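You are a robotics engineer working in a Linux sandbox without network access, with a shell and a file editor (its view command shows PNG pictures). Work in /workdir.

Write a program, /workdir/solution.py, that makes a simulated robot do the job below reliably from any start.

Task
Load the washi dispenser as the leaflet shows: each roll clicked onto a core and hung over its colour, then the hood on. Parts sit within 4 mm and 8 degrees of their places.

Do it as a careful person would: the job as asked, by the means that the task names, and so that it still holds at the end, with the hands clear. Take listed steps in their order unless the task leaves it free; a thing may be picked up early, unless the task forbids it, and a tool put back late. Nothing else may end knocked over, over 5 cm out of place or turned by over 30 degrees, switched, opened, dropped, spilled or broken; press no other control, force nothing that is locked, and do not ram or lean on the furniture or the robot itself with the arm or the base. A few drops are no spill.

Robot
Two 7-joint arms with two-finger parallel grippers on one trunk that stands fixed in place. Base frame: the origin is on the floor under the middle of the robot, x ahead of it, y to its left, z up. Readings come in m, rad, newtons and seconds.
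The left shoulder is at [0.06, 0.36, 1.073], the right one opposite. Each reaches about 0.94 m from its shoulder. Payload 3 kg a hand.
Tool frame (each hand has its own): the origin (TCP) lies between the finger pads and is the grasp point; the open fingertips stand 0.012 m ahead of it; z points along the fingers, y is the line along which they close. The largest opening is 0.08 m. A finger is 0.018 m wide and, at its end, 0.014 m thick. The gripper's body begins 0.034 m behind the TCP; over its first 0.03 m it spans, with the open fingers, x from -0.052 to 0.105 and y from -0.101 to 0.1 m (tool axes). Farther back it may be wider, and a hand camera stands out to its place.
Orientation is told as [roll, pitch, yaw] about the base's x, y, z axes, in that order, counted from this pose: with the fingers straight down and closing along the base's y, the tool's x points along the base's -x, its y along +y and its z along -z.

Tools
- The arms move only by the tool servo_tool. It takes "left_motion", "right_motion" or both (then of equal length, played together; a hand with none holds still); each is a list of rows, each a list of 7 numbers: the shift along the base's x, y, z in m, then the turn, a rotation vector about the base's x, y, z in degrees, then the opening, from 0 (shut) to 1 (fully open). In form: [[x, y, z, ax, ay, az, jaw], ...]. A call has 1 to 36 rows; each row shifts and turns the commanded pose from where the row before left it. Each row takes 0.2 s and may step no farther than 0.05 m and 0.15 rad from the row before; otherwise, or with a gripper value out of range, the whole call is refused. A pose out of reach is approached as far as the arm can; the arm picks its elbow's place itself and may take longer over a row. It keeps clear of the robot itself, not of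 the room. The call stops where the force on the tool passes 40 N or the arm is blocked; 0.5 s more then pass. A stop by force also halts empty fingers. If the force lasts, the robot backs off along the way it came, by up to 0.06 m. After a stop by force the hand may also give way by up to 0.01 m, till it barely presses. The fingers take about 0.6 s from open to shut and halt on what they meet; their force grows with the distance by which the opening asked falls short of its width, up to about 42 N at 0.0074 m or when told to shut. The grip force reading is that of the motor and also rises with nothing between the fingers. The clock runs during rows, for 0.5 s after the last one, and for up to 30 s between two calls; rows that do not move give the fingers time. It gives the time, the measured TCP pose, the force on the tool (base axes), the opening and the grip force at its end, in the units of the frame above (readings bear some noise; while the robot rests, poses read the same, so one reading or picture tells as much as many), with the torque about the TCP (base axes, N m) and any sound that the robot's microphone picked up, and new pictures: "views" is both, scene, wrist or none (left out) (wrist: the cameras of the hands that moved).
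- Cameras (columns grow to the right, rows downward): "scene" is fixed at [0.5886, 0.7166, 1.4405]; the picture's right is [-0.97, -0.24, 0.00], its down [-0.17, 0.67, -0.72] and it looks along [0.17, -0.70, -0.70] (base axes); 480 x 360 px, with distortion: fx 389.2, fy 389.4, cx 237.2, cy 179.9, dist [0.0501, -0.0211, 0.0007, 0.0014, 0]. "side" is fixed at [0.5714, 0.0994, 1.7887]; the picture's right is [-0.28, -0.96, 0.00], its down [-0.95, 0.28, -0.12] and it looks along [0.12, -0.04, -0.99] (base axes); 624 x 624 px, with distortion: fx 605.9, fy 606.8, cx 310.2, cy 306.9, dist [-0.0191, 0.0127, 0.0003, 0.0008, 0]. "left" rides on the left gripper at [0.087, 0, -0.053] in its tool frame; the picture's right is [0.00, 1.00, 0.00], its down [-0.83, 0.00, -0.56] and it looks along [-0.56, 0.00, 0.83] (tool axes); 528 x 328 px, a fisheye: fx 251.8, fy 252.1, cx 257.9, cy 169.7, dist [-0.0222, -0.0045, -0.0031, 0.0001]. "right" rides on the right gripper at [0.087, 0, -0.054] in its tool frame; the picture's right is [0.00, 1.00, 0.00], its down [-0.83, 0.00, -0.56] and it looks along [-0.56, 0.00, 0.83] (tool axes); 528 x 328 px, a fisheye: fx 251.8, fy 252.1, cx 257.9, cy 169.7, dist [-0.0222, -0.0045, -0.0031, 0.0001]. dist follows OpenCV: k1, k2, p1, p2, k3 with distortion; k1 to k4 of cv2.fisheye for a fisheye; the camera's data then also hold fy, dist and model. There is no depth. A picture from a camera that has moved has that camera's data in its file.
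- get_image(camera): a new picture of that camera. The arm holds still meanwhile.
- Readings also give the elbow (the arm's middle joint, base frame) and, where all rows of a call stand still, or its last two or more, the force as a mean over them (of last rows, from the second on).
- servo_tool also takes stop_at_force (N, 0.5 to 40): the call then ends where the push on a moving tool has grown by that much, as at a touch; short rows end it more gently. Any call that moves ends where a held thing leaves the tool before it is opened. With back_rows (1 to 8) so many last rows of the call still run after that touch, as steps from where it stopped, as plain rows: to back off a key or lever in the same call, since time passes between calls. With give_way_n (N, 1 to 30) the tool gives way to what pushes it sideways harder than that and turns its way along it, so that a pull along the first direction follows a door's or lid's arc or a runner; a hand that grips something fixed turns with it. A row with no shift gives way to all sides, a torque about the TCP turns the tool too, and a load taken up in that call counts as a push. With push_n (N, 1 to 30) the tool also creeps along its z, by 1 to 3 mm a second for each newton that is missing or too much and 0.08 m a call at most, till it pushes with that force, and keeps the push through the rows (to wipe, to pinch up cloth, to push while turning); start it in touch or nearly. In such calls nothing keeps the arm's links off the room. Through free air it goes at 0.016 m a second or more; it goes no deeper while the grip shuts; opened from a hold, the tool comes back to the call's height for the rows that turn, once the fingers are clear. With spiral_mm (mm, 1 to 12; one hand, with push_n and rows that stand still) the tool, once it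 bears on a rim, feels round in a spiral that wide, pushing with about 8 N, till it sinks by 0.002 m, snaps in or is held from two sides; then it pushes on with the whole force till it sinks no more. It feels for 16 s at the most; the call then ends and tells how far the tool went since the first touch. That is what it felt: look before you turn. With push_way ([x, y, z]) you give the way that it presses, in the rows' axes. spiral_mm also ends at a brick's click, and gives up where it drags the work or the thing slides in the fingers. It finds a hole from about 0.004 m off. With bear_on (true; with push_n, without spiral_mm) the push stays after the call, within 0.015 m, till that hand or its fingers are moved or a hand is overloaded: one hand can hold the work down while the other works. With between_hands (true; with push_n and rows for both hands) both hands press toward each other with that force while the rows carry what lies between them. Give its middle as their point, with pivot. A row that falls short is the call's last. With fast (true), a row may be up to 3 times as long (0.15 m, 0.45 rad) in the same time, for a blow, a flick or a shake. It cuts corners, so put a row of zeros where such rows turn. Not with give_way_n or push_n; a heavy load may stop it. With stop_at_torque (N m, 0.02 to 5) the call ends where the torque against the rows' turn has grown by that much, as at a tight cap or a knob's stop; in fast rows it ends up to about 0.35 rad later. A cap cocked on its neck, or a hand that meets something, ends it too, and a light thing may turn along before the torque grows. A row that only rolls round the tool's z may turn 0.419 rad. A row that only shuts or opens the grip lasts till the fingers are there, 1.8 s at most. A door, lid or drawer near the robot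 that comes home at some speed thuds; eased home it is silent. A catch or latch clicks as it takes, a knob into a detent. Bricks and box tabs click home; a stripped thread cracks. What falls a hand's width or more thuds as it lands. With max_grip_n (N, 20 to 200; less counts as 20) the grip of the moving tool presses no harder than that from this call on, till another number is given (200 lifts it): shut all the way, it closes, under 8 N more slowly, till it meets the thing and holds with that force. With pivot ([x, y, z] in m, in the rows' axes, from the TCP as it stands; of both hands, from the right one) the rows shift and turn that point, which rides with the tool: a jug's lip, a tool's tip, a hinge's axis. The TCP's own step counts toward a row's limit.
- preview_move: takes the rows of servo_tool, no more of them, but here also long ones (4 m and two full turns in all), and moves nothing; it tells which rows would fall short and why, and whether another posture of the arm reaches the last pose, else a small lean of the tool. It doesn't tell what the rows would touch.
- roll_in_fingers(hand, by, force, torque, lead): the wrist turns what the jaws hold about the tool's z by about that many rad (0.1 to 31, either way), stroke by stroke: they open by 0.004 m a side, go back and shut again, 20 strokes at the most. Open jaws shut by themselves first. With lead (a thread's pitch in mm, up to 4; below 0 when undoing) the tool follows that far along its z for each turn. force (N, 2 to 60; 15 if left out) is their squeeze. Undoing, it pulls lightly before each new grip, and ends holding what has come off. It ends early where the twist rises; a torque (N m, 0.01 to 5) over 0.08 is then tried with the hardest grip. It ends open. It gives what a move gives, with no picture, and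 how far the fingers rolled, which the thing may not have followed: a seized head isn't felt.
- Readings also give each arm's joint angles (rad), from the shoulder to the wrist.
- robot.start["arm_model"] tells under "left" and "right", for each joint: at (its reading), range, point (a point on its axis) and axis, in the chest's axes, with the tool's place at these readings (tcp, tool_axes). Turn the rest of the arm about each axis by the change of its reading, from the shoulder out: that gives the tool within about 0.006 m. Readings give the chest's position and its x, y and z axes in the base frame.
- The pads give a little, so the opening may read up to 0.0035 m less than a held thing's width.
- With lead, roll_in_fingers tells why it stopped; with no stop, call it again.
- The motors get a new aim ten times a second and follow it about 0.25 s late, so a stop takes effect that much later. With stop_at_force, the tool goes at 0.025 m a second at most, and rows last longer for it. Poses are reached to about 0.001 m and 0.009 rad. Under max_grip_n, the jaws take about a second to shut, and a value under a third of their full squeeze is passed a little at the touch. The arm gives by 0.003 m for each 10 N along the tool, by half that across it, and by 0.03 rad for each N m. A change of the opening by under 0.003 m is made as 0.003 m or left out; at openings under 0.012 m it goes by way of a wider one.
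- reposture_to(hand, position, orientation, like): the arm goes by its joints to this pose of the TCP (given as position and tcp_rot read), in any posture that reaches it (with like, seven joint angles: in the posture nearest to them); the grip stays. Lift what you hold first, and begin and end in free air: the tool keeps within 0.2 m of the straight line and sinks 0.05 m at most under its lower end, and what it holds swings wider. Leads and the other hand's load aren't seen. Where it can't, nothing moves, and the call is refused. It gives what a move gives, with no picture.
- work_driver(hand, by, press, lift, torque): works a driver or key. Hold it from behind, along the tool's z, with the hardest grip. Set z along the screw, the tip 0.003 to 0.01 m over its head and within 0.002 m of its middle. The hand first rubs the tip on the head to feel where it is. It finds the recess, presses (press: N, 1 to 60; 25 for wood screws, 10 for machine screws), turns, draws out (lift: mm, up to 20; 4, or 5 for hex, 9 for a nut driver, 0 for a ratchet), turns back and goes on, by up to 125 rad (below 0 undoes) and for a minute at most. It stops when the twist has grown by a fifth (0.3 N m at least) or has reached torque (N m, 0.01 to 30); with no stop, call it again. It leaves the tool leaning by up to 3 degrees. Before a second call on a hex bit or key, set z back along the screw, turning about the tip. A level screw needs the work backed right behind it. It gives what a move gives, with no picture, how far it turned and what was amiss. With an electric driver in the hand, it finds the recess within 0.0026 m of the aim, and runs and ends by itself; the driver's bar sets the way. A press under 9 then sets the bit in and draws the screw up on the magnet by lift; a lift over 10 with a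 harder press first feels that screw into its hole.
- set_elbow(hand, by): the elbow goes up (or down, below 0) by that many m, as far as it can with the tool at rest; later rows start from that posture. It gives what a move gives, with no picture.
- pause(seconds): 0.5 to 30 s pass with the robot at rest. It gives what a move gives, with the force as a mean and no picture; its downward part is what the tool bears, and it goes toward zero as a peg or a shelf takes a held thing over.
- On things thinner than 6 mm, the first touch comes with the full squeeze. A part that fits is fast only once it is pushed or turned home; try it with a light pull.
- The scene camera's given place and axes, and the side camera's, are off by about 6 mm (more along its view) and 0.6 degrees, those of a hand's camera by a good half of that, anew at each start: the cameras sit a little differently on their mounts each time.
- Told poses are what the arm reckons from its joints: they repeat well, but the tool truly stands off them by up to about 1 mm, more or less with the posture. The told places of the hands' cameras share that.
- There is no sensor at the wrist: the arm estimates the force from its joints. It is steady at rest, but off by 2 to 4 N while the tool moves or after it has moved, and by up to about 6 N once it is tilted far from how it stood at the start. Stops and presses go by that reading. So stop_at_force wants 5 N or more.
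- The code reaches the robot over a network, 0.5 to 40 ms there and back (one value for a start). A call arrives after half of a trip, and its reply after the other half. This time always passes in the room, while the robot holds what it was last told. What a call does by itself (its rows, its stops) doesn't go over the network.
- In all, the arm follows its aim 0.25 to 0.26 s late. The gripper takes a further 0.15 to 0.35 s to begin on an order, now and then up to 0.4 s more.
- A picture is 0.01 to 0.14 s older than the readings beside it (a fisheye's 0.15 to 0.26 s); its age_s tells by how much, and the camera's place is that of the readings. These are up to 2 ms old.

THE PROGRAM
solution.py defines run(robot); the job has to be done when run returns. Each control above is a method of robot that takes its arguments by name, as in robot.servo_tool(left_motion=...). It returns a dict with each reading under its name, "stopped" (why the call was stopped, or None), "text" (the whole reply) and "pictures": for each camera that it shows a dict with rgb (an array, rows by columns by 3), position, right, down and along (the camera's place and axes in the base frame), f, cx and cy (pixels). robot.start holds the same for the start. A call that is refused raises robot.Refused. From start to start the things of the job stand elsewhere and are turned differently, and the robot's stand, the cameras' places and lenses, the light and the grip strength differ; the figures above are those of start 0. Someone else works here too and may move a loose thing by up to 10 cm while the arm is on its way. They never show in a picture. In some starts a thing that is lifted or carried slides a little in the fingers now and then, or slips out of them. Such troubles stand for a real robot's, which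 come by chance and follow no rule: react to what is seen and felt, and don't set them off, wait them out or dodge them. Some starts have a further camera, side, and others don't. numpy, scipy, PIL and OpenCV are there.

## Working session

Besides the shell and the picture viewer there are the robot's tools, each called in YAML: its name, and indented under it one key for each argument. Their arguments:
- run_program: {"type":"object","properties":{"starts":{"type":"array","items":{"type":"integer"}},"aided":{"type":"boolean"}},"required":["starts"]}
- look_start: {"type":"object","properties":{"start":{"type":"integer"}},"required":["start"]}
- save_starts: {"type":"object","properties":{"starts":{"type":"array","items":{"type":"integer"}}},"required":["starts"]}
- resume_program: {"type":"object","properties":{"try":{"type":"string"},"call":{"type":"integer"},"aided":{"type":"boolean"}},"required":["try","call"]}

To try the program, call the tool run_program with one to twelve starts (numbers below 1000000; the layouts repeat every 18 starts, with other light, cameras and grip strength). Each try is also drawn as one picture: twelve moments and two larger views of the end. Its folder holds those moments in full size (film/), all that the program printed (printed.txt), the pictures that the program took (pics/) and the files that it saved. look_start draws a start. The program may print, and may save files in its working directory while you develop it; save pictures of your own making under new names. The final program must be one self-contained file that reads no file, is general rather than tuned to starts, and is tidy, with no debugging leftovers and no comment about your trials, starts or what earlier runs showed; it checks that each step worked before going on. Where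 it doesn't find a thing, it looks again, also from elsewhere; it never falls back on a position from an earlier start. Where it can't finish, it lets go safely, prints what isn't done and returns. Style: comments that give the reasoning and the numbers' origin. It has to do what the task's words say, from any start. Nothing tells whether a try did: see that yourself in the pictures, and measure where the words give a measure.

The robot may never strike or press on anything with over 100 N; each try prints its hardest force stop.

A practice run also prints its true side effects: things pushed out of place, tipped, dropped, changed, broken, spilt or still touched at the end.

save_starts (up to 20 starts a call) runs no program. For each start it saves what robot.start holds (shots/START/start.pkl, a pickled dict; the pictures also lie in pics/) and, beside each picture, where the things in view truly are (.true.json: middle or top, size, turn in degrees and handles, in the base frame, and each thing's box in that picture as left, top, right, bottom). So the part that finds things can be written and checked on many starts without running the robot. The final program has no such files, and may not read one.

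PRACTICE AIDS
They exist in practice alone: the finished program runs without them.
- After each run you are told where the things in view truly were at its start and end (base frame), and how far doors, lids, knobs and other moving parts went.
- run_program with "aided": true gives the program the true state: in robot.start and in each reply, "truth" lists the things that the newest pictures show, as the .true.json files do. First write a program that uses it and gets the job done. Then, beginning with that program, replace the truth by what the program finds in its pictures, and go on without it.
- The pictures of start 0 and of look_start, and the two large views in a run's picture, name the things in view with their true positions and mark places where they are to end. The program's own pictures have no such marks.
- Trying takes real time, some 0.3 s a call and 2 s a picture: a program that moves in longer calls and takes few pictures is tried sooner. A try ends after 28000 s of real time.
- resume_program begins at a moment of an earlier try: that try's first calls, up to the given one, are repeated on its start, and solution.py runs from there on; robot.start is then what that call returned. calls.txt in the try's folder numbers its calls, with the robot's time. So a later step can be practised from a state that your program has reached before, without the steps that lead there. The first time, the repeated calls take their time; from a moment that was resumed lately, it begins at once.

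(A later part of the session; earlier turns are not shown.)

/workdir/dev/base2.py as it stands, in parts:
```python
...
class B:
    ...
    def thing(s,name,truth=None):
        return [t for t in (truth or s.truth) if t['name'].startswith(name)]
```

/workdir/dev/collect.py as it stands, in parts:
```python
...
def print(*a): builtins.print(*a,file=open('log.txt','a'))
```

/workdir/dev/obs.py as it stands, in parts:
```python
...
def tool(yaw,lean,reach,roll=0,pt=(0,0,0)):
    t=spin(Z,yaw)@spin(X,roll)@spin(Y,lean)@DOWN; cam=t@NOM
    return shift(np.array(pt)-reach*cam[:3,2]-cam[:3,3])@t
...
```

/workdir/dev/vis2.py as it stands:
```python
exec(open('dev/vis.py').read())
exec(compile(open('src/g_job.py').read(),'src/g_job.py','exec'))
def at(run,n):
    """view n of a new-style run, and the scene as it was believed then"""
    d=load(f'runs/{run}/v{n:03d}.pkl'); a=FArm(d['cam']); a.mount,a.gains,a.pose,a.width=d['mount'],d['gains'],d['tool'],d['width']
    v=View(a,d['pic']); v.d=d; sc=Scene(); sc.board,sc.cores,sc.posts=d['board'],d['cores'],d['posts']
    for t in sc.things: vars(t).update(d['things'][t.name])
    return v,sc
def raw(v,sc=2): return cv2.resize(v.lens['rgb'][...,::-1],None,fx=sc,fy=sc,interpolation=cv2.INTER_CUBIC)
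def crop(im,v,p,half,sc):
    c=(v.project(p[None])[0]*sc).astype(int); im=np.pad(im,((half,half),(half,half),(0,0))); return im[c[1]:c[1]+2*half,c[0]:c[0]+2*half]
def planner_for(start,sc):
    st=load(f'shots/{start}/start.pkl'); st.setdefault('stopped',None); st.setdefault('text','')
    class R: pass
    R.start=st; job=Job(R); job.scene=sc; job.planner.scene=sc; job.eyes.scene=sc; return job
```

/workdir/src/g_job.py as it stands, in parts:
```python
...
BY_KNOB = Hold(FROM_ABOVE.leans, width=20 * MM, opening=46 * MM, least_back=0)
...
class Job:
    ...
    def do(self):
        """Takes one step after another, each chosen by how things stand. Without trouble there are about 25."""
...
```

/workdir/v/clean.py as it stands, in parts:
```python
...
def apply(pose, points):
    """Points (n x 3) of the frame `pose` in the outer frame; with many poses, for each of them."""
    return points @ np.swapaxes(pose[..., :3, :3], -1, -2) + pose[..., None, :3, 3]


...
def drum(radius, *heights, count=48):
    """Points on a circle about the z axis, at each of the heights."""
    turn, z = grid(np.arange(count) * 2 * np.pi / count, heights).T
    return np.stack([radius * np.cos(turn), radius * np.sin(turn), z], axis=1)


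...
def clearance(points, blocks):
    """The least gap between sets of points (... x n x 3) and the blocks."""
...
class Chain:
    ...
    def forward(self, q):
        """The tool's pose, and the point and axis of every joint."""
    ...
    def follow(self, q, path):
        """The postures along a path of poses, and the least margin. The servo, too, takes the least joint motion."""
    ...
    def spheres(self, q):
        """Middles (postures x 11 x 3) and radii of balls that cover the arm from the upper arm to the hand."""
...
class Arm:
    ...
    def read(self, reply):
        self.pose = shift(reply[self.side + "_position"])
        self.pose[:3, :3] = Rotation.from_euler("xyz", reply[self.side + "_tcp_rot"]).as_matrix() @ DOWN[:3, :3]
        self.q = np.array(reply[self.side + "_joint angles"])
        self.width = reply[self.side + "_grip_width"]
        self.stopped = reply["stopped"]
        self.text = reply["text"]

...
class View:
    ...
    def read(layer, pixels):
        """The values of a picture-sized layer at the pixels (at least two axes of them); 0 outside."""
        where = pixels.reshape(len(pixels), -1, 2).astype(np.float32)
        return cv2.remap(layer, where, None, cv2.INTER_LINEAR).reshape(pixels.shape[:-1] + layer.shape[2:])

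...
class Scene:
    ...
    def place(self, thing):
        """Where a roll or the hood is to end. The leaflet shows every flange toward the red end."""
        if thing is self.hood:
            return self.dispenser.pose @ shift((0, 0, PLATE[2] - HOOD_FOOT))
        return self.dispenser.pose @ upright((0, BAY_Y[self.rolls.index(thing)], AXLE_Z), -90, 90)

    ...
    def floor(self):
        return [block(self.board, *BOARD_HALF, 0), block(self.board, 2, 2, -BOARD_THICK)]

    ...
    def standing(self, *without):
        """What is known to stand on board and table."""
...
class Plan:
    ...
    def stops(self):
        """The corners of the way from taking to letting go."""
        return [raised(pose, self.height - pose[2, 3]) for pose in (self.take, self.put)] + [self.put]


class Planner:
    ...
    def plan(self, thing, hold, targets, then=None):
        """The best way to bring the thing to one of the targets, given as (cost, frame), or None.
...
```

View /workdir/v/m.png

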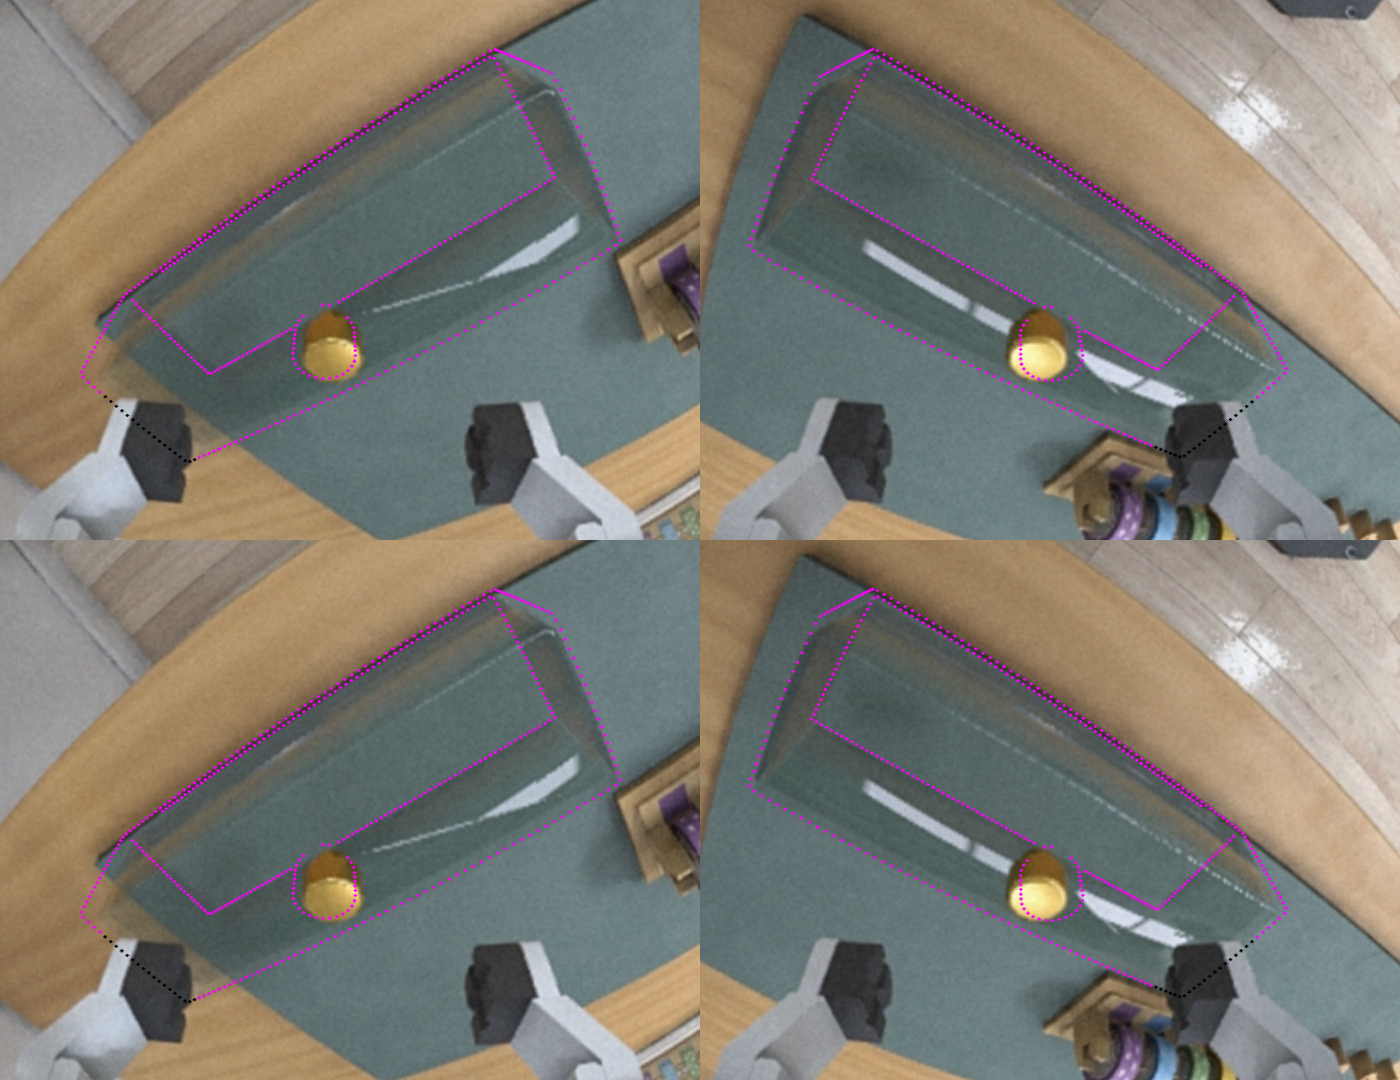

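View /workdir/runs/021_start8/my_scene.png

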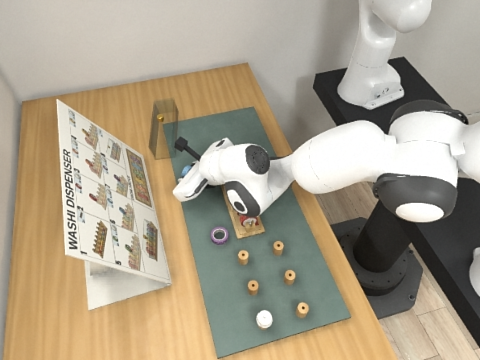

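```bash
cd /workdir && export OMP_NUM_THREADS=1 OPENBLAS_NUM_THREADS=1 && cat > v/t8.py <<'E'
exec(open('dev/vis2.py').read())
v,sc=at('020_start8',78); job=planner_for(8,sc); a=job.arms[0]
q=np.array([[0.464, 1.192, 0.159, 1.339, -0.546, -0.223, -2.909]]); tool,pts,ax=a.chain.forward(q)
print(tool[0,:3,3].round(3),'wrist',pts[0,5].round(3),'axis6',ax[0,5].round(2),'j5',pts[0,4].round(3),'j7',pts[0,6].round(3))
m,r=a.chain.spheres(q); print((clearance(m[:,:,None],sc.standing(sc.rolls[4])+sc.floor())-r).round(3))
for i in (0,1,2):
    P=apply(sc.rolls[i].pose,drum(ROLL_R,-ROLL_HALF,0,ROLL_HALF)); d=P-pts[0,5]; j=np.linalg.norm(d,axis=1).argmin(); along=d@ax[0,5]
    print(i,np.linalg.norm(d[j]).round(3),'along',along[j].round(3),'radial',np.linalg.norm(d-along[:,None]*ax[0,5],axis=1).min().round(3))
E
python v/t8.py; cat > v/sim.py <<'E'
# planner-level run of whole layouts
exec(open('dev/vis2.py').read())
RUN={0:'014_start0',1:'014_start1',2:'018_start2',3:'014_start3',5:'014_start5',6:'014_start6',**{k:f'017_start{k}' for k in (4,7,8,9,10,11,12,13,14,15,16,17)}}
def play(start,sc):
    job=planner_for(start,sc); steps=[]; tot=[0]
    def bring(thing,plan,*a,**k):
        ch=plan.arm.chain; q,_=ch.follow(plan.q,way(plan.take,plan.stops(),step=0.03)); q=np.vstack([plan.q,q]); m,r=ch.spheres(q)
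        w=(clearance(m[:,:7,None],sc.standing(thing)+sc.floor())-r[:7]).min()
        steps.append('%s%s%.0f'%(thing.name[0],[k for k,v in globals().items() if v is plan.hold][0][0],plan.cost)+('(%.0f)'%(w*1000) if w<0.015 else '')); thing.pose=plan.target; tot[0]+=plan.cost; return True
    def hung(rolls,views):
        for r in rolls: r.placed=True
    job.bring=bring; job.look_around=lambda *a:[]; job.check_hung=hung; job.survey=lambda:None; job.eyes.view=lambda a:None
    def cover():
        p=job.planner.plan(sc.hood,BY_KNOB,[(0,sc.place(sc.hood))]); bring(sc.hood,p); sc.hood.placed=True
    job.cover=cover
    t=time.process_time()
    try: job.do(); r='ok'
    except Unfinished as e: r='FAIL'
    return r,'%.0fs'%(time.process_time()-t),'%.0f'%tot[0],' '.join(steps)
for start,run in sorted(RUN.items()):
    if start%2==int(sys.argv[1]):
        for k in range(15,25):
            v,sc=at(run,k)
            if 'pick' in v.d['tag']: break
        print(start,*play(start,sc),flush=True)
E
(python v/sim.py 0 > v/c0.txt 2>&1 & python v/sim.py 1 > v/c1.txt 2>&1; wait); cat v/c0.txt v/c1.txt
```

```text
[ 0.705 -0.143  0.778] wrist [0.574 0.025 0.851] axis6 [0.81 0.56 0.17] j5 [0.574 0.025 0.851] j7 [ 0.654 -0.088  0.844]
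[[ 0.236  0.205  0.155  0.094  0.023 -0.048  0.037 -0.005 -0.019  0.017  0.044]]
0 0.049 along 0.012 radial 0.047
1 0.044 along -0.001 radial 0.044
2 0.052 along -0.014 radial 0.049
0 ok 28s 49 rF5 rH4 rA0 oF4 oF0 oH4 oA0 yF4 yF1 yH5 yA1 gF3 gF1 gH4 gA1 bF1 bH3 bA2 pF1 pH3 pA0 hB3
2 ok 17s 34 rF1 rH4 rA0 oF1 oH3 oA0 yF2 yH4 yA0 gF2 gF1 gH3 gA0 bF1 bH2 bA0 pF3 pF1 pH2 pA0 hB2
4 ok 42s 47 rF2 rH4 rA1 oF1 oH4 oA0 yF3 yF1 yH4 yA0 gF3 gF1 gH3 gA0 bF4 bF1 bH3 bA0 pF6 pF1 pH3 pA0 hB3
6 ok 19s 38 rF1 rH4 rA0 oF1 oH3 oA0 yF2 yH4(9) yA0 gF3 gH3 gA0 bF3 bH3 bA0 pF4 pF1 pH5 pA0 hB1
8 ok 11s 27 rF1 rH4 rA0 oF1 oH4 oA0 yF2 yH3 yA0 gF1 gH2(6) gA0 bF2 bH2 bA0 pF1 pH2 pA0 hB1
10 ok 23s 45 rF1 rH4(-7) rA0 oF3 oH3(-21) oA0 yF2 yH4(14) yA0 gF5 gH5 gA0 bF1 bH4 bA0 pF6 pF1 pH4 pA0 hB1
12 ok 11s 33 rF0 rH4 rA0 oF2 oH4 oA0 yF2 yH4(13) yA2 gF3 gH3(3) gA2 bF1 bH2 bA0 pF1 pH2 pA0 hB1
14 ok 63s 59 rF2 rH4(-10) rA3 oF2 oF0 oH5 oA1 yF5 yF1 yH3(-18) yA0 gF3 gF1 gH6 gA1 bF4 bF1 bH5 bA1 pF3 pF1 pH5 pA1 hB1
16 ok 15s 47 rF10 rF1 rH4 rA0 oF1 oH5 oA1 yF1 yH3 yA1 gF5 gH5 gA1 bF1 bH3 bA0 pF1 pH2 pA0 hB2
1 ok 10s 28 rF1 rH4 rA0 oF1 oH3 oA0 yF1 yH4(10) yA0 gF3 gH3(9) gA0 bF1 bH2 bA0 pF1 pH2 pA0 hB2
3 ok 12s 34 rF0 rH5 rA1 oF2 oH3 oA0 yF1 yH5 yA0 gF1 gH4(-11) gA0 bF2 bH2(-21) bA0 pF5 pH2(-4) pA0 hB1
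5 ok 17s 37 rF3 rH5 rA1 oF1 oH4 oA0 yF1 yH4 yA2 gF1 gH4 gA2 bF2 bH3 bA0 pF1 pH2(1) pA0 hB1
7 ok 23s 38 rF3 rH4 rA0 oF2 oH3 oA0 yF3 yH4(6) yA0 gF4 gF1 gH5 gA0 bF1 bH2 bA0 pF1 pH3 pA0 hB2
9 ok 11s 35 rF1 rH3 rA0 oF2 oH3 oA0 yF2 yH4(9) yA0 gF3 gH3 gA0 bF1 bH3 bA0 pF4 pH3 pA1 hB1
11 ok 16s 33 rF0 rH4 rA0 oF3 oH4 oA0 yF1 yH4(14) yA0 gF2 gF1 gH4 gA0 bF1 bH4 bA0 pF1 pH2 pA0 hB1
13 ok 13s 31 rF1 rH5 rA1 oF1 oH4 oA0 yF1 yH4 yA0 gF1 gH2(-2) gA0 bF2 bH2 bA0 pF3 pH2 pA0 hB2
15 ok 15s 47 rF3 rH5(-15) rA0 oF4 oH5 oA2 yF1 yH3(-21) yA2 gF2 gF1 gH3 gA2 bF1 bH3 bA2 pF1 pH3 pA2 hB1
17 ok 30s 43 rF0 rH4 rA0 oF1 oH4 oA0 yF4 yF1 yH3 yA0 gF3 gF1 gH3 gA0 bF5 bF1 bH2 bA0 pF4 pF1 pH2 pA0 hB2
```

```bash
cd /workdir && cat build.sh && wc -l src/*.py && cat src/a_head.py src/b_arm.py
```

```text
#!/bin/bash
cd /workdir
cat src/a_head.py src/b_arm.py src/c_vision.py src/d_things.py src/e_plan.py src/f_eyes.py src/g_job.py > v/clean.py
if [ "$1" = clean ]; then cp v/clean.py solution.py; else cat v/clean.py dev/log.py $@ > solution.py; fi
python -m py_compile solution.py && wc -l v/clean.py
  169 src/a_head.py
  178 src/b_arm.py
  242 src/c_vision.py
  248 src/d_things.py
  214 src/e_plan.py
  170 src/f_eyes.py
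  439 src/g_job.py
 1660 total
"""Loads the washi dispenser: six rolls, each clicked onto a core and hung over its colour, then the hood.

A roll lies flat and has to end upright, but hand and camera only clear the board within about 45 degrees of
straight down. So the quarter turn is made in two halves: the roll is pressed onto a core, taken again with the hand
leaning one way, stood on its rim with the hand leaning the other way, and taken from above to be hung. Every step
starts from what the hand cameras show of the roll, so one that was moved or has slipped is taken up where it is.

Poses are 4 x 4 matrices in the base frame; lengths are in metres, angles in degrees unless they are joint angles.
"""
from dataclasses import dataclass, replace

import cv2
import numpy as np
from scipy.spatial.transform import Rotation

# ---------------------------------------------------------------------------------------------------------------------
# Sizes of the parts, measured in close pictures of them. Where the parts are is found anew in every run.
# ---------------------------------------------------------------------------------------------------------------------
MM = 0.001
COLOURS = ("red", "orange", "yellow", "green", "blue", "purple")    # the leaflet's order, and that of the bays

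BOARD_HALF = (155 * MM, 360 * MM)       # half its depth and half its length
BOARD_THICK = 9 * MM

# Roll and core share one frame: the origin in the roll's middle, z along the axle, away from the core's flange.
ROLL_R, ROLL_HALF = 22.15 * MM, 7.6 * MM
CARD_R = 16.7 * MM                      # of the white card ring inside the tape
FLANGE_R, FLANGE_Z = 17.55 * MM, -9.15 * MM
HUB_R, HUB_TOP = 14.7 * MM, 8 * MM
PIN_R, PIN_Z = 2.9 * MM, 14.2 * MM      # the axle pins end this far from the middle
POST_R, POST_TOP = 12 * MM, 32 * MM     # above the board
SEAT_Z = 41 * MM                        # middle of a core on its post, above the board

# Dispenser frame: the origin under its middle, y along it toward the red end, the colour patches on the -x side.
PLATE = (37 * MM, 106.5 * MM, 7 * MM)   # half width, half length, height of the top
PLINTH = (28.65 * MM, 98.5 * MM, 12 * MM)
UPRIGHT = (12 * MM, 5.5 * MM, 47 * MM)
BAY_PITCH = 31.2 * MM
BAY_Y = (2.5 - np.arange(6)) * BAY_PITCH
AXLE_Z = 37.4 * MM
PATCH_X, PATCH_HALF = -17.7 * MM, 9 * MM

# Hood frame: the origin in the knob's head, y along the hood.
HOOD_HALF, HOOD_WALL = np.array([32.8, 102.1]) * MM, 2 * MM
HOOD_FOOT, HOOD_ROOF = -72.5 * MM, -12.8 * MM
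KNOB_R, KNOB_Z, STEM_R = 9.65 * MM, (-5 * MM, 6.5 * MM), 5.8 * MM


class Unfinished(Exception):
    """The job cannot be carried on."""


# ---------------------------------------------------------------------------------------------------------------------
# Poses and shapes
# ---------------------------------------------------------------------------------------------------------------------
X, Y, Z = np.eye(3)
DOWN = np.diag([-1.0, 1.0, -1.0, 1.0])      # the tool at zero roll, pitch and yaw


def shift(position):
    pose = np.eye(4)
    pose[:3, 3] = position
    return pose


def spin(axis, degrees):
    pose = np.eye(4)
    pose[:3, :3] = cv2.Rodrigues(np.asarray(axis, float) * np.radians(degrees))[0]
    return pose


def raised(pose, height):
    """One pose or many, moved straight up."""
    pose = np.array(pose)
    pose[..., 2, 3] += height
    return pose


def apply(pose, points):
    """Points (n x 3) of the frame `pose` in the outer frame; with many poses, for each of them."""
    return points @ np.swapaxes(pose[..., :3, :3], -1, -2) + pose[..., None, :3, 3]


def upright(position, azimuth=0.0, tilt=0.0):
    """A frame whose z leans by `tilt` toward `azimuth`; its y stays level."""
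    return shift(position) @ spin(Z, azimuth) @ spin(Y, tilt)


def around(position, axis):
    """The frame of a round thing from its middle and its axis."""
    return upright(position, np.degrees(np.arctan2(axis[1], axis[0])), angle(axis, Z))


def aligned(frame, position, axis):
    """The frame moved to the position and tipped, by the least turn, so that its z is the axis."""
    frame = spin(unit(np.cross(frame[:3, 2], axis)), angle(frame[:3, 2], axis)) @ frame
    frame[:3, 3] = position
    return frame


def unit(vectors):
    return vectors / (np.linalg.norm(vectors, axis=-1, keepdims=True) + 1e-12)


def angle(a, b):
    return np.degrees(np.arctan2(np.linalg.norm(np.cross(a, b), axis=-1), np.sum(a * b, axis=-1)))


def distance(a, b):
    return np.linalg.norm(a[..., :3, 3] - b[..., :3, 3], axis=-1)


def rotation_between(a, b):
    """The rotation vector (rad, outer axes) that turns pose a into pose b."""
    turn = b[..., :3, :3] @ np.swapaxes(a[..., :3, :3], -1, -2)
    return Rotation.from_matrix(turn.reshape(-1, 3, 3)).as_rotvec().reshape(turn.shape[:-1])


def turn_between(a, b):
    return np.degrees(np.linalg.norm(rotation_between(a, b), axis=-1))


def blend(a, b, shares):
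    """The poses at these shares of the straight way from a to b."""
    shares = np.asarray(shares, float)[:, None]
    poses = np.tile(a, (len(shares), 1, 1))
    poses[:, :3, 3] += shares * (b[:3, 3] - a[:3, 3])
    poses[:, :3, :3] = Rotation.from_rotvec(shares * rotation_between(a, b)).as_matrix() @ a[:3, :3]
    return poses


def grid(*axes):
    """All combinations of the values, one a row."""
    return np.stack(np.meshgrid(*axes, indexing="ij"), axis=-1).reshape(-1, len(axes))


def span(half, step):
    """Values about `step` apart from -half to half, 0 among them."""
    return np.linspace(-half, half, 2 * round(half / step) + 1)


def box(half, *heights):
    """The corners of a rectangle about the z axis, at each of the heights."""
    return grid((-half[0], half[0]), (-half[1], half[1]), heights)


def drum(radius, *heights, count=48):
    """Points on a circle about the z axis, at each of the heights."""
    turn, z = grid(np.arange(count) * 2 * np.pi / count, heights).T
    return np.stack([radius * np.cos(turn), radius * np.sin(turn), z], axis=1)


def block(frame, half_x, half_y, top, radius=0.0):
    """An upright obstacle with rounded corners under the frame, `top` higher than its origin."""
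    yaw = np.arctan2(-frame[0, 1], frame[1, 1])
    return frame[0, 3], frame[1, 3], yaw, half_x, half_y, radius, frame[2, 3] + top


def clearance(points, blocks):
    """The least gap between sets of points (... x n x 3) and the blocks."""
    least = np.full(points.shape[:-2], np.inf)
    for x, y, yaw, half_x, half_y, radius, top in blocks:
        dx, dy, c, s = points[..., 0] - x, points[..., 1] - y, np.cos(yaw), np.sin(yaw)
        u, v = np.abs(dx * c + dy * s) - half_x + radius, np.abs(dy * c - dx * s) - half_y + radius
        beside = np.hypot(np.maximum(u, 0), np.maximum(v, 0)) + np.minimum(np.maximum(u, v), 0) - radius
        least = np.minimum(least, np.maximum(beside, points[..., 2] - top).min(axis=-1))
    return least


# ---------------------------------------------------------------------------------------------------------------------
# The arms
# ---------------------------------------------------------------------------------------------------------------------
FULL_OPENING = 80 * MM
ROW_STEP, ROW_TURN, ROWS_A_CALL = 45 * MM, 0.14, 36     # a little inside servo_tool's limits for a row


class Chain:
    """The kinematics of one arm, from robot.start["arm_model"]. All methods take many postures or poses at once."""

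    def __init__(self, start, side):
        model = start["arm_model"][side]
        chest = shift(start["chest position"])
        chest[:3, :3] = np.transpose(start["chest axes"])
        self.rest = np.array(model["at"])
        self.low, self.high = np.transpose(model["range"])
        self.points = apply(chest, np.array(model["point"]))
        axes = np.array(model["axis"]) @ chest[:3, :3].T
        self.axes = axes / np.linalg.norm(axes, axis=1, keepdims=True)
        self.skews = np.cross(np.eye(3)[None], self.axes[:, None])
        tool = shift(model["tcp"])
        tool[:3, :3] = Rotation.from_matrix(np.transpose(model["tool_axes"])).as_matrix()
        self.tool = chest @ tool

    def forward(self, q):
        """The tool's pose, and the point and axis of every joint."""
        frame = np.tile(np.eye(4), (len(q), 1, 1))
        joint = frame.copy()
        points, axes = np.empty((2, len(q), 7, 3))
        for i, (point, skew) in enumerate(zip(self.points, self.skews)):
            points[:, i] = frame[:, :3, :3] @ point + frame[:, :3, 3]
            axes[:, i] = frame[:, :3, :3] @ self.axes[i]
            change = (q[:, i] - self.rest[i])[:, None, None]
            joint[:, :3, :3] = np.eye(3) + np.sin(change) * skew + (1 - np.cos(change)) * (skew @ skew)
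            joint[:, :3, 3] = point - joint[:, :3, :3] @ point
            frame = frame @ joint
        return frame @ self.tool, points, axes

    def step(self, q, goals, wish=0.0):
        """One least-squares step toward the goals; `wish` is followed as far as it leaves the tool at rest."""
        tool, points, axes = self.forward(q)
        error = np.hstack([goals[:, :3, 3] - tool[:, :3, 3], rotation_between(tool, goals)])
        columns = np.concatenate([np.cross(axes, tool[:, None, :3, 3] - points), axes], axis=2)
        jacobian = np.swapaxes(columns, 1, 2)
        wish = np.broadcast_to(wish, q.shape)
        rest = error[..., None] - jacobian @ wish[..., None]
        change = wish + (columns @ np.linalg.solve(jacobian @ columns + 2e-4 * np.eye(6), rest))[..., 0]
        return q + change * np.minimum(1, 0.4 / (np.abs(change).max(axis=1, keepdims=True) + 1e-9))

    def margin(self, q, goals):
        """How far (rad) the nearest joint is from its limit; -1 where the posture misses its goal."""
        tool = self.forward(q)[0]
        reached = (distance(tool, goals) < 1.5 * MM) & (np.linalg.norm(rotation_between(tool, goals), axis=1) < 0.01)
        room = np.minimum(q - self.low, self.high - q)
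        room[:, 3] = np.minimum(room[:, 3], q[:, 3] - 0.55)     # the elbow is straight at 0.47 rad
        return np.where(reached, room.min(axis=1), -1.0)

    def solve(self, goals):
        """A comfortable posture for each goal, and its margin: the elbow up and all joints away from their limits."""
        q = np.tile(self.rest, (len(goals), 1))
        middle, half = (self.low + self.high) / 2, (self.high - self.low) / 2
        for count in range(24):
            # The last joint turns about the tool's z, so it is set outright; this picks its turn within the range.
            tool, _, axes = self.forward(q)
            x_now, x_goal = tool[:, :3, 0], goals[:, :3, 0]
            twist = np.arctan2(np.sum(np.cross(x_now, x_goal) * axes[:, 6], axis=1), np.sum(x_now * x_goal, axis=1))
            q[:, 6] = (q[:, 6] + twist - middle[6] + np.pi) % (2 * np.pi) + middle[6] - np.pi
            wish = -0.6 * ((q - middle) / half) ** 7
            wish[:, 2] -= 0.3 * q[:, 2]
            q = np.clip(self.step(q, goals, wish if count < 20 else 0.0), self.low, self.high)
        return q, self.margin(q, goals)

    def follow(self, q, path):
        """The postures along a path of poses, and the least margin. The servo, too, takes the least joint motion."""
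        postures = []
        for goal in path:
            q = self.step(self.step(q[None], goal[None]), goal[None])[0]
            postures.append(q)
        postures = np.array(postures)
        return postures, self.margin(postures, path).min()

    def moved(self, q, goal):
        """The posture that q becomes when the tool goes straight to the goal."""
        return self.follow(q, way(self.forward(q[None])[0][0], [goal]))[0][-1]

    def spheres(self, q):
        """Middles (postures x 11 x 3) and radii of balls that cover the arm from the upper arm to the hand."""
        tool, points, _ = self.forward(q)
        shoulder, elbow, wrist = points[:, 1], points[:, 3], points[:, 5]
        along = [(shoulder + elbow) / 2] + [elbow + share * (wrist - elbow) for share in (0, 0.25, 0.5, 0.75, 1)]
        hand = apply(tool, np.array([[0, 0, -200], [0, 0, -110], [0, 65, -65], [0, -65, -65], [70, 0, -65]]) * MM)
        middles = np.concatenate([np.stack(along, axis=1), hand], axis=1)
        return middles, np.array([90, 100, 85, 80, 85, 90, 65, 55, 55, 55, 50]) * MM


def way(start, stops, step=ROW_STEP):
    """Poses one row apart that go through the stops in straight lines, easing in and out of each."""
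    poses = []
    for stop in stops:
        size = max(distance(start, stop) / step, np.linalg.norm(rotation_between(start, stop)) / ROW_TURN)
        if size > 1e-4:
            time = np.linspace(0, 1, int(np.ceil(1.5 * size)) + 1)[1:]      # the easing peaks at 1.5 times the mean
            poses.extend(blend(start, stop, time * time * (3 - 2 * time)))
        start = stop
    return np.array(poses or [start])


class Arm:
    """One arm. Rows count from the commanded pose, which no reading tells, so `aim` keeps track of it."""

    def __init__(self, robot, side):
        self.robot, self.side = robot, side
        self.chain = Chain(robot.start, side)
        self.read(robot.start)
        self.aim = self.pose
        self.opening = min(self.width, FULL_OPENING)
        self.mount = None       # the hand camera's pose in the tool frame ...
        self.gains = np.ones(3, np.float32)     # ... and its white balance

    def read(self, reply):
        self.pose = shift(reply[self.side + "_position"])
        self.pose[:3, :3] = Rotation.from_euler("xyz", reply[self.side + "_tcp_rot"]).as_matrix() @ DOWN[:3, :3]
        self.q = np.array(reply[self.side + "_joint angles"])
        self.width = reply[self.side + "_grip_width"]
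        self.stopped = reply["stopped"]
        self.text = reply["text"]

    def play(self, poses, **options):
        """Runs the poses as rows. Returns False if a call was stopped."""
        for first in range(0, len(poses), ROWS_A_CALL):
            part = poses[first:first + ROWS_A_CALL]
            before = np.concatenate([self.aim[None], part[:-1]])
            rows = np.column_stack([part[:, :3, 3] - before[:, :3, 3], np.degrees(rotation_between(before, part)),
                                    np.full(len(part), self.opening / FULL_OPENING)])
            self.read(self.robot.servo_tool(**{self.side + "_motion": rows.tolist()}, **options))
            self.aim = self.pose if self.stopped else part[-1]      # a stop draws the command back to the tool
            if self.stopped:
                return False
        return True

    def move(self, *stops, step=ROW_STEP):
        """Goes through free air and comes to rest. Returns whether it arrived."""
        for _ in range(2):
            poses = way(self.aim, stops, step)
            if not self.play(np.concatenate([poses, poses[-1:], poses[-1:]])):      # two still rows to settle
                return False
            if distance(self.pose, self.aim) < 2.5 * MM and np.linalg.norm(rotation_between(self.pose, self.aim)) < 0.02:
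                # The tool rests within 1 mm of the command, by chance on either side: a share of the gap is real.
                self.aim = blend(self.aim, self.pose, [0.3])[0]
                return True
            self.aim, stops = self.pose, stops[-1:]
        return False

    def feel(self, goal, force):
        """Goes slowly toward the goal until the push has grown by `force`. Returns whether it met something."""
        return not self.play(way(self.aim, [goal]), stop_at_force=force)

    def seek_hole(self):
        """From resting on a rim, feels round for the hole and pushes home."""
        self.play(np.array([self.aim] * 2), push_n=25, push_way=[0, 0, -1], spiral_mm=4)
        self.aim = self.pose

    def jaws(self, opening):
        self.opening = opening
        self.play(self.aim[None])

    def reposture(self, goal, like):
        """Goes by the joints, into the posture nearest to `like`. Returns whether it arrived."""
        orientation = Rotation.from_matrix(goal[:3, :3] @ DOWN[:3, :3]).as_euler("xyz")
        try:
            self.read(self.robot.reposture_to(hand=self.side, position=goal[:3, 3].tolist(),
                                              orientation=orientation.tolist(), like=like.tolist()))
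        except self.robot.Refused:
            return False
        self.aim = self.pose
        return not self.stopped
```

```bash
cd /workdir && cat src/e_plan.py
```

```text
# ---------------------------------------------------------------------------------------------------------------------
# Choosing grips and ways
# ---------------------------------------------------------------------------------------------------------------------
TURNS = np.arange(-180, 180, 10)        # the hand's turn about the axis of what it takes
HOVER = 55 * MM                         # from this far over a grip the camera has the thing in its middle
# A resting hand stays high and near its shoulder, so that the other arm can reach across under it.
PARKED = {"left": shift((0.30, 0.36, 1.30)) @ DOWN, "right": shift((0.30, -0.36, 1.30)) @ DOWN}


@dataclass
class Hold:
    """A kind of grip. The hand may turn about the thing's axis, and lean from it about the tool's `hinge` axis."""
    leans: dict                     # each angle allowed, with its cost
    width: float = 2 * ROLL_R       # of what is between the pads
    opening: float = 64 * MM        # on the way in and out: 10 mm to spare on either side
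    least_back: float = 3 * MM      # the TCP stays this far short of the thing's origin
    hinge: tuple = (0, 1, 0)


def finger_points(opening):
    """Points on both fingers in the tool frame: 18 mm wide, 14 mm thick at the tip and thicker toward the hand."""
    x, side, outer, z = grid((-9, 0, 9), (-1, 1), (0, 1), (12, 0, -12, -24)).T
    return np.stack([x * MM, side * (opening / 2 + outer * (17 - z / 4) * MM), z * MM], axis=1)


def hand_points():
    """Points on the rest of the hand in the tool frame: its body, the box on its back, the camera and the wrist."""
    across = np.linspace(-104, 104, 15)
    camera = [(x, y, z) for x, z in ((94, -49), (111, -71), (92, -84), (75, -61), (55, -78)) for y in (-15, 0, 15)]
    return np.vstack([grid((-20, 0, 20), across, (-35,)), grid((-28, 28), across[::2], (-70,)),
                      grid((-30, -52), (-20, 0, 20), (-45, -81)), camera, drum(45, -108, count=12)]) * MM


HAND = hand_points()


def shortfall(value, good, least):
    """A cost that is 0 from `good` on, 1 at `least` and endless below that."""
    return np.where(value < least, np.inf, (np.maximum(good - value, 0) / (good - least)) ** 2)


@dataclass
class Plan:
    """How one arm takes a thing and where it sets it down."""
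    arm: Arm
    hold: Hold
    cost: float
    grip: np.ndarray        # the tool in the thing's frame
    target: np.ndarray      # where the thing goes
    take: np.ndarray        # the tool as it takes the thing ...
    put: np.ndarray         # ... and as it lets go
    q: np.ndarray           # the posture for `take`
    height: float = 0.0     # of the tool while it carries

    def stops(self):
        """The corners of the way from taking to letting go."""
        return [raised(pose, self.height - pose[2, 3]) for pose in (self.take, self.put)] + [self.put]


class Planner:
    """Rates grips by the room that hand and arm have, and by how far the joints are from their limits."""

    def __init__(self, arms, scene):
        self.arms, self.scene = arms, scene
        # One arm works at a time, so each has to clear the other only where that one is parked.
        self.parked = {arm: arm.chain.solve(PARKED[arm.side][None])[0][0] for arm in arms}
        self.failed = {arm: [] for arm in arms}     # tool poses where something went wrong, so that others are tried

    def other(self, arm):
        return self.arms[1 - self.arms.index(arm)]

    def arm_clearance(self, arm, q):
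        middles, radii = arm.chain.spheres(q)
        other = self.other(arm)
        others, other_radii = other.chain.spheres(self.parked[other][None])
        between = np.linalg.norm(middles[:, :, None] - others[0], axis=3) - radii[:, None] - other_radii
        # The hand's own points are finer than its balls, so only the arm above it is held against the room.
        room = clearance(middles[:, :7, None], self.scene.room()) - radii[:7]
        return np.minimum(between.min(axis=(1, 2)), room.min(axis=1))

    def hand_clearance(self, tools, opening):
        points = apply(tools, np.vstack([HAND, finger_points(opening)]))
        return clearance(points, self.scene.blocks() + self.scene.floor() + self.scene.room())

    def backed_off(self, tools, thing, frames, hold):
        """The tool poses drawn back along the fingers until the tips are 2.5 mm over whatever lies under them."""
        tips = finger_points(hold.opening)
        tips = apply(tools, tips[tips[:, 2] > 10 * MM])
        heights, up = thing.over_ground(self.scene, frames, tips)
        tools = np.array(tools)
        along = tools[..., :3, 2]
        back = (2.5 * MM - heights.min(axis=-1)) / np.maximum(-np.sum(along * up, axis=-1), 0.3)
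        tools[..., :3, 3] -= along * np.maximum(back, hold.least_back)[..., None]
        return tools

    def rate(self, arm, thing, frames, hold):
        """Cost, posture and tool pose (frames x leans x turns) of every way to hold `thing` at each of the frames."""
        grips = np.array([[spin(Z, turn) @ spin(hold.hinge, lean) @ DOWN for turn in TURNS] for lean in hold.leans])
        frames = np.asarray(frames)[:, None, None]
        tools = self.backed_off(frames @ grips, thing, frames, hold)
        # Past 56 degrees from straight down the hand meets the board; the jaws stay about level so both tips clear.
        slant = np.abs(90 - angle(tools[..., :3, 1], Z))
        cost = np.where((angle(tools[..., :3, 2], -Z) < 56) & (slant < 21), 0.06 * slant, np.inf)
        cost += np.array(list(hold.leans.values()))[:, None]
        cost += 0.1 * (distance(tools, frames) ** 2 - hold.least_back ** 2) / (4 * MM) ** 2
        cost += thing.turn_cost * np.sin(np.radians(TURNS)) ** 2
        # Once may be chance; a grip like one that has failed three times is given up.
        failures = sum((distance(tools, failed) < 15 * MM) & (turn_between(tools, failed) < 18) for failed in self.failed[arm])
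        cost += np.where(failures < 3, 3 * failures, np.inf)

        live = np.isfinite(cost)
        hand, fingers = apply(tools[live], HAND), apply(tools[live], finger_points(hold.opening))
        blocks = self.scene.blocks(thing)
        gap = np.minimum(clearance(fingers, blocks), clearance(hand, blocks + self.scene.floor()))
        cost[live] += 5 * shortfall(gap, 14 * MM, 2.5 * MM)
        cost[live] += 3 * shortfall(clearance(np.hstack([hand, fingers]), self.scene.room()), 50 * MM, 0)

        live = np.isfinite(cost)
        q = np.zeros(cost.shape + (7,))
        if live.any():
            q[live], margin = arm.chain.solve(tools[live])
            cost[live] += 3 * shortfall(margin, 0.35, 0.06) + 3 * shortfall(self.arm_clearance(arm, q[live]), 0.04, 0)
            cost += 0.1 * (q[..., 6] + 0.5) ** 2        # of equal grips, the one that leaves the wrist mid-range
        return cost, q, tools

    def ease(self, thing, frames, hold, arms=None):
        """For each frame, the cost of the best way to hold the thing there."""
        return np.min([self.rate(arm, thing, frames, hold)[0].min(axis=(1, 2)) for arm in arms or self.arms], axis=0)

    def plan(self, thing, hold, targets, then=None):
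        """The best way to bring the thing to one of the targets, given as (cost, frame), or None.

        `then` gives the cost of the next step for some frames.
        """
        targets = sorted(targets, key=lambda target: target[0])
        takes = {arm: self.rate(arm, thing, [thing.pose], hold) for arm in self.arms}
        # A round thing can be set down at any turn about its axis; the hood only one way round or the other.
        mismatch = np.where((TURNS[:, None] - TURNS) % thing.symmetry == 0, 0, np.inf)
        cheapest = min(cost.min() for cost, _, _ in takes.values())
        best = None
        for first in range(0, len(targets), 12):
            prior, frames = map(np.array, zip(*targets[first:first + 12]))
            if np.isinf(cheapest) or best and best.cost < cheapest + prior[0] + 2:
                break
            prior = prior + (then(frames) if then else 0)
            for arm, (take_cost, take_q, take) in takes.items():
                usable = np.isfinite(take_cost[0]).any(axis=1)
                if not usable.any():
                    continue
                take_cost, take_q, take = take_cost[0, usable], take_q[0, usable], take[0, usable]
                same = replace(hold, leans={lean: 0 for lean in np.array(list(hold.leans))[usable]})
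                put_cost, put_q, put = self.rate(arm, thing, frames, same)
                effort = np.linalg.norm(take_q[None, :, :, None] - put_q[:, :, None], axis=-1)
                cost = prior[:, None, None, None] + take_cost[..., None] + put_cost[:, :, None] + mismatch + 0.3 * effort
                for f, lean, a, b in zip(*np.unravel_index(np.argsort(cost, axis=None)[:25], cost.shape)):
                    if cost[f, lean, a, b] >= (best.cost if best else np.inf):
                        break
                    grip = np.linalg.inv(thing.pose) @ take[lean, a]
                    plan = Plan(arm, hold, cost[f, lean, a, b], grip, frames[f], take[lean, a],
                                frames[f] @ spin(Z, TURNS[b] - TURNS[a]) @ grip, take_q[lean, a])
                    if self.set_height(plan, thing):
                        best = plan
        return best

    def set_height(self, plan, thing):
        """Finds the lowest height at which the thing can be carried, since a slip from low down does least harm."""
        if turn_between(plan.take, plan.put) > 165:
            return False        # near a half turn, a small correction would send the wrist round the other way
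        points = np.vstack([HAND, finger_points(plan.hold.opening), apply(np.linalg.inv(plan.grip), thing.outline())])
        lowest = max(plan.take[2, 3] + 25 * MM, plan.put[2, 3] + thing.hover)
        for plan.height in lowest + np.arange(0, 0.13, 0.01):
            stops = plan.stops()
            across = apply(way(stops[0], stops[1:2], step=15 * MM), points)
            if clearance(across, self.scene.blocks(thing) + self.scene.floor()).min() > 10 * MM:
                return (clearance(across, self.scene.room()).min() > 0
                        and self.can_follow(plan.arm, plan.q, way(plan.take, stops, step=0.08), 0.04))
        return False

    def can_follow(self, arm, q, path, least_margin):
        postures, margin = arm.chain.follow(q, path)
        return margin > least_margin and self.arm_clearance(arm, postures).min() > 0

    def free_way(self, arm, goal, q_goal, onward=()):
        """Stops on which the empty hand gets to the goal by plain rows and can go on from there, or None."""
        points = np.vstack([HAND, finger_points(arm.opening)])
        lowest = max(arm.aim[2, 3], goal[2, 3])
        for height in lowest + np.arange(0, 0.13, 0.02):
            stops = [raised(pose, height - pose[2, 3]) for pose in (arm.aim, goal)] + [goal]
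            across = apply(way(stops[0], stops[1:2], step=20 * MM), points)
            if clearance(across, self.scene.blocks() + self.scene.floor()).min() > 15 * MM:
                path = way(arm.aim, stops, step=0.08)
                postures, _ = arm.chain.follow(arm.q, path)
                # Plain rows let the elbow wander; half a radian off the planned posture is where it is put right.
                if (np.abs(postures[-1] - q_goal).max() < 0.5 and clearance(across, self.scene.room()).min() > 0
                        and self.can_follow(arm, arm.q, np.concatenate([path, way(goal, onward, step=0.08)]), 0.1)):
                    return stops
                return None
        return None

    def viewpoint(self, arm, point, yaw, lean, reach):
        """A tool pose and posture whose camera looks at the point from `reach` away, or from as near as can be."""
        tool = spin(Z, yaw) @ spin(Y, lean) @ DOWN
        camera = tool @ arm.mount
        tool = shift(point - reach * camera[:3, 2] - camera[:3, 3]) @ tool
        shifts = grid(np.arange(-0.24, 0.121, 0.03), np.arange(-0.15, 0.151, 0.05), (0, 0.03, 0.06))
        tools = np.array([shift(each) @ tool for each in shifts])
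        q, margin = arm.chain.solve(tools)
        gap = self.hand_clearance(tools, FULL_OPENING)
        cost = (np.linalg.norm(shifts, axis=1) / 0.05 + shortfall(margin, 0.3, 0.1) + shortfall(gap, 0.03, 0.018)
                + shortfall(self.arm_clearance(arm, q), 0.04, 0.01))
        best = np.argmin(cost)
        return cost[best], tools[best], q[best]
```

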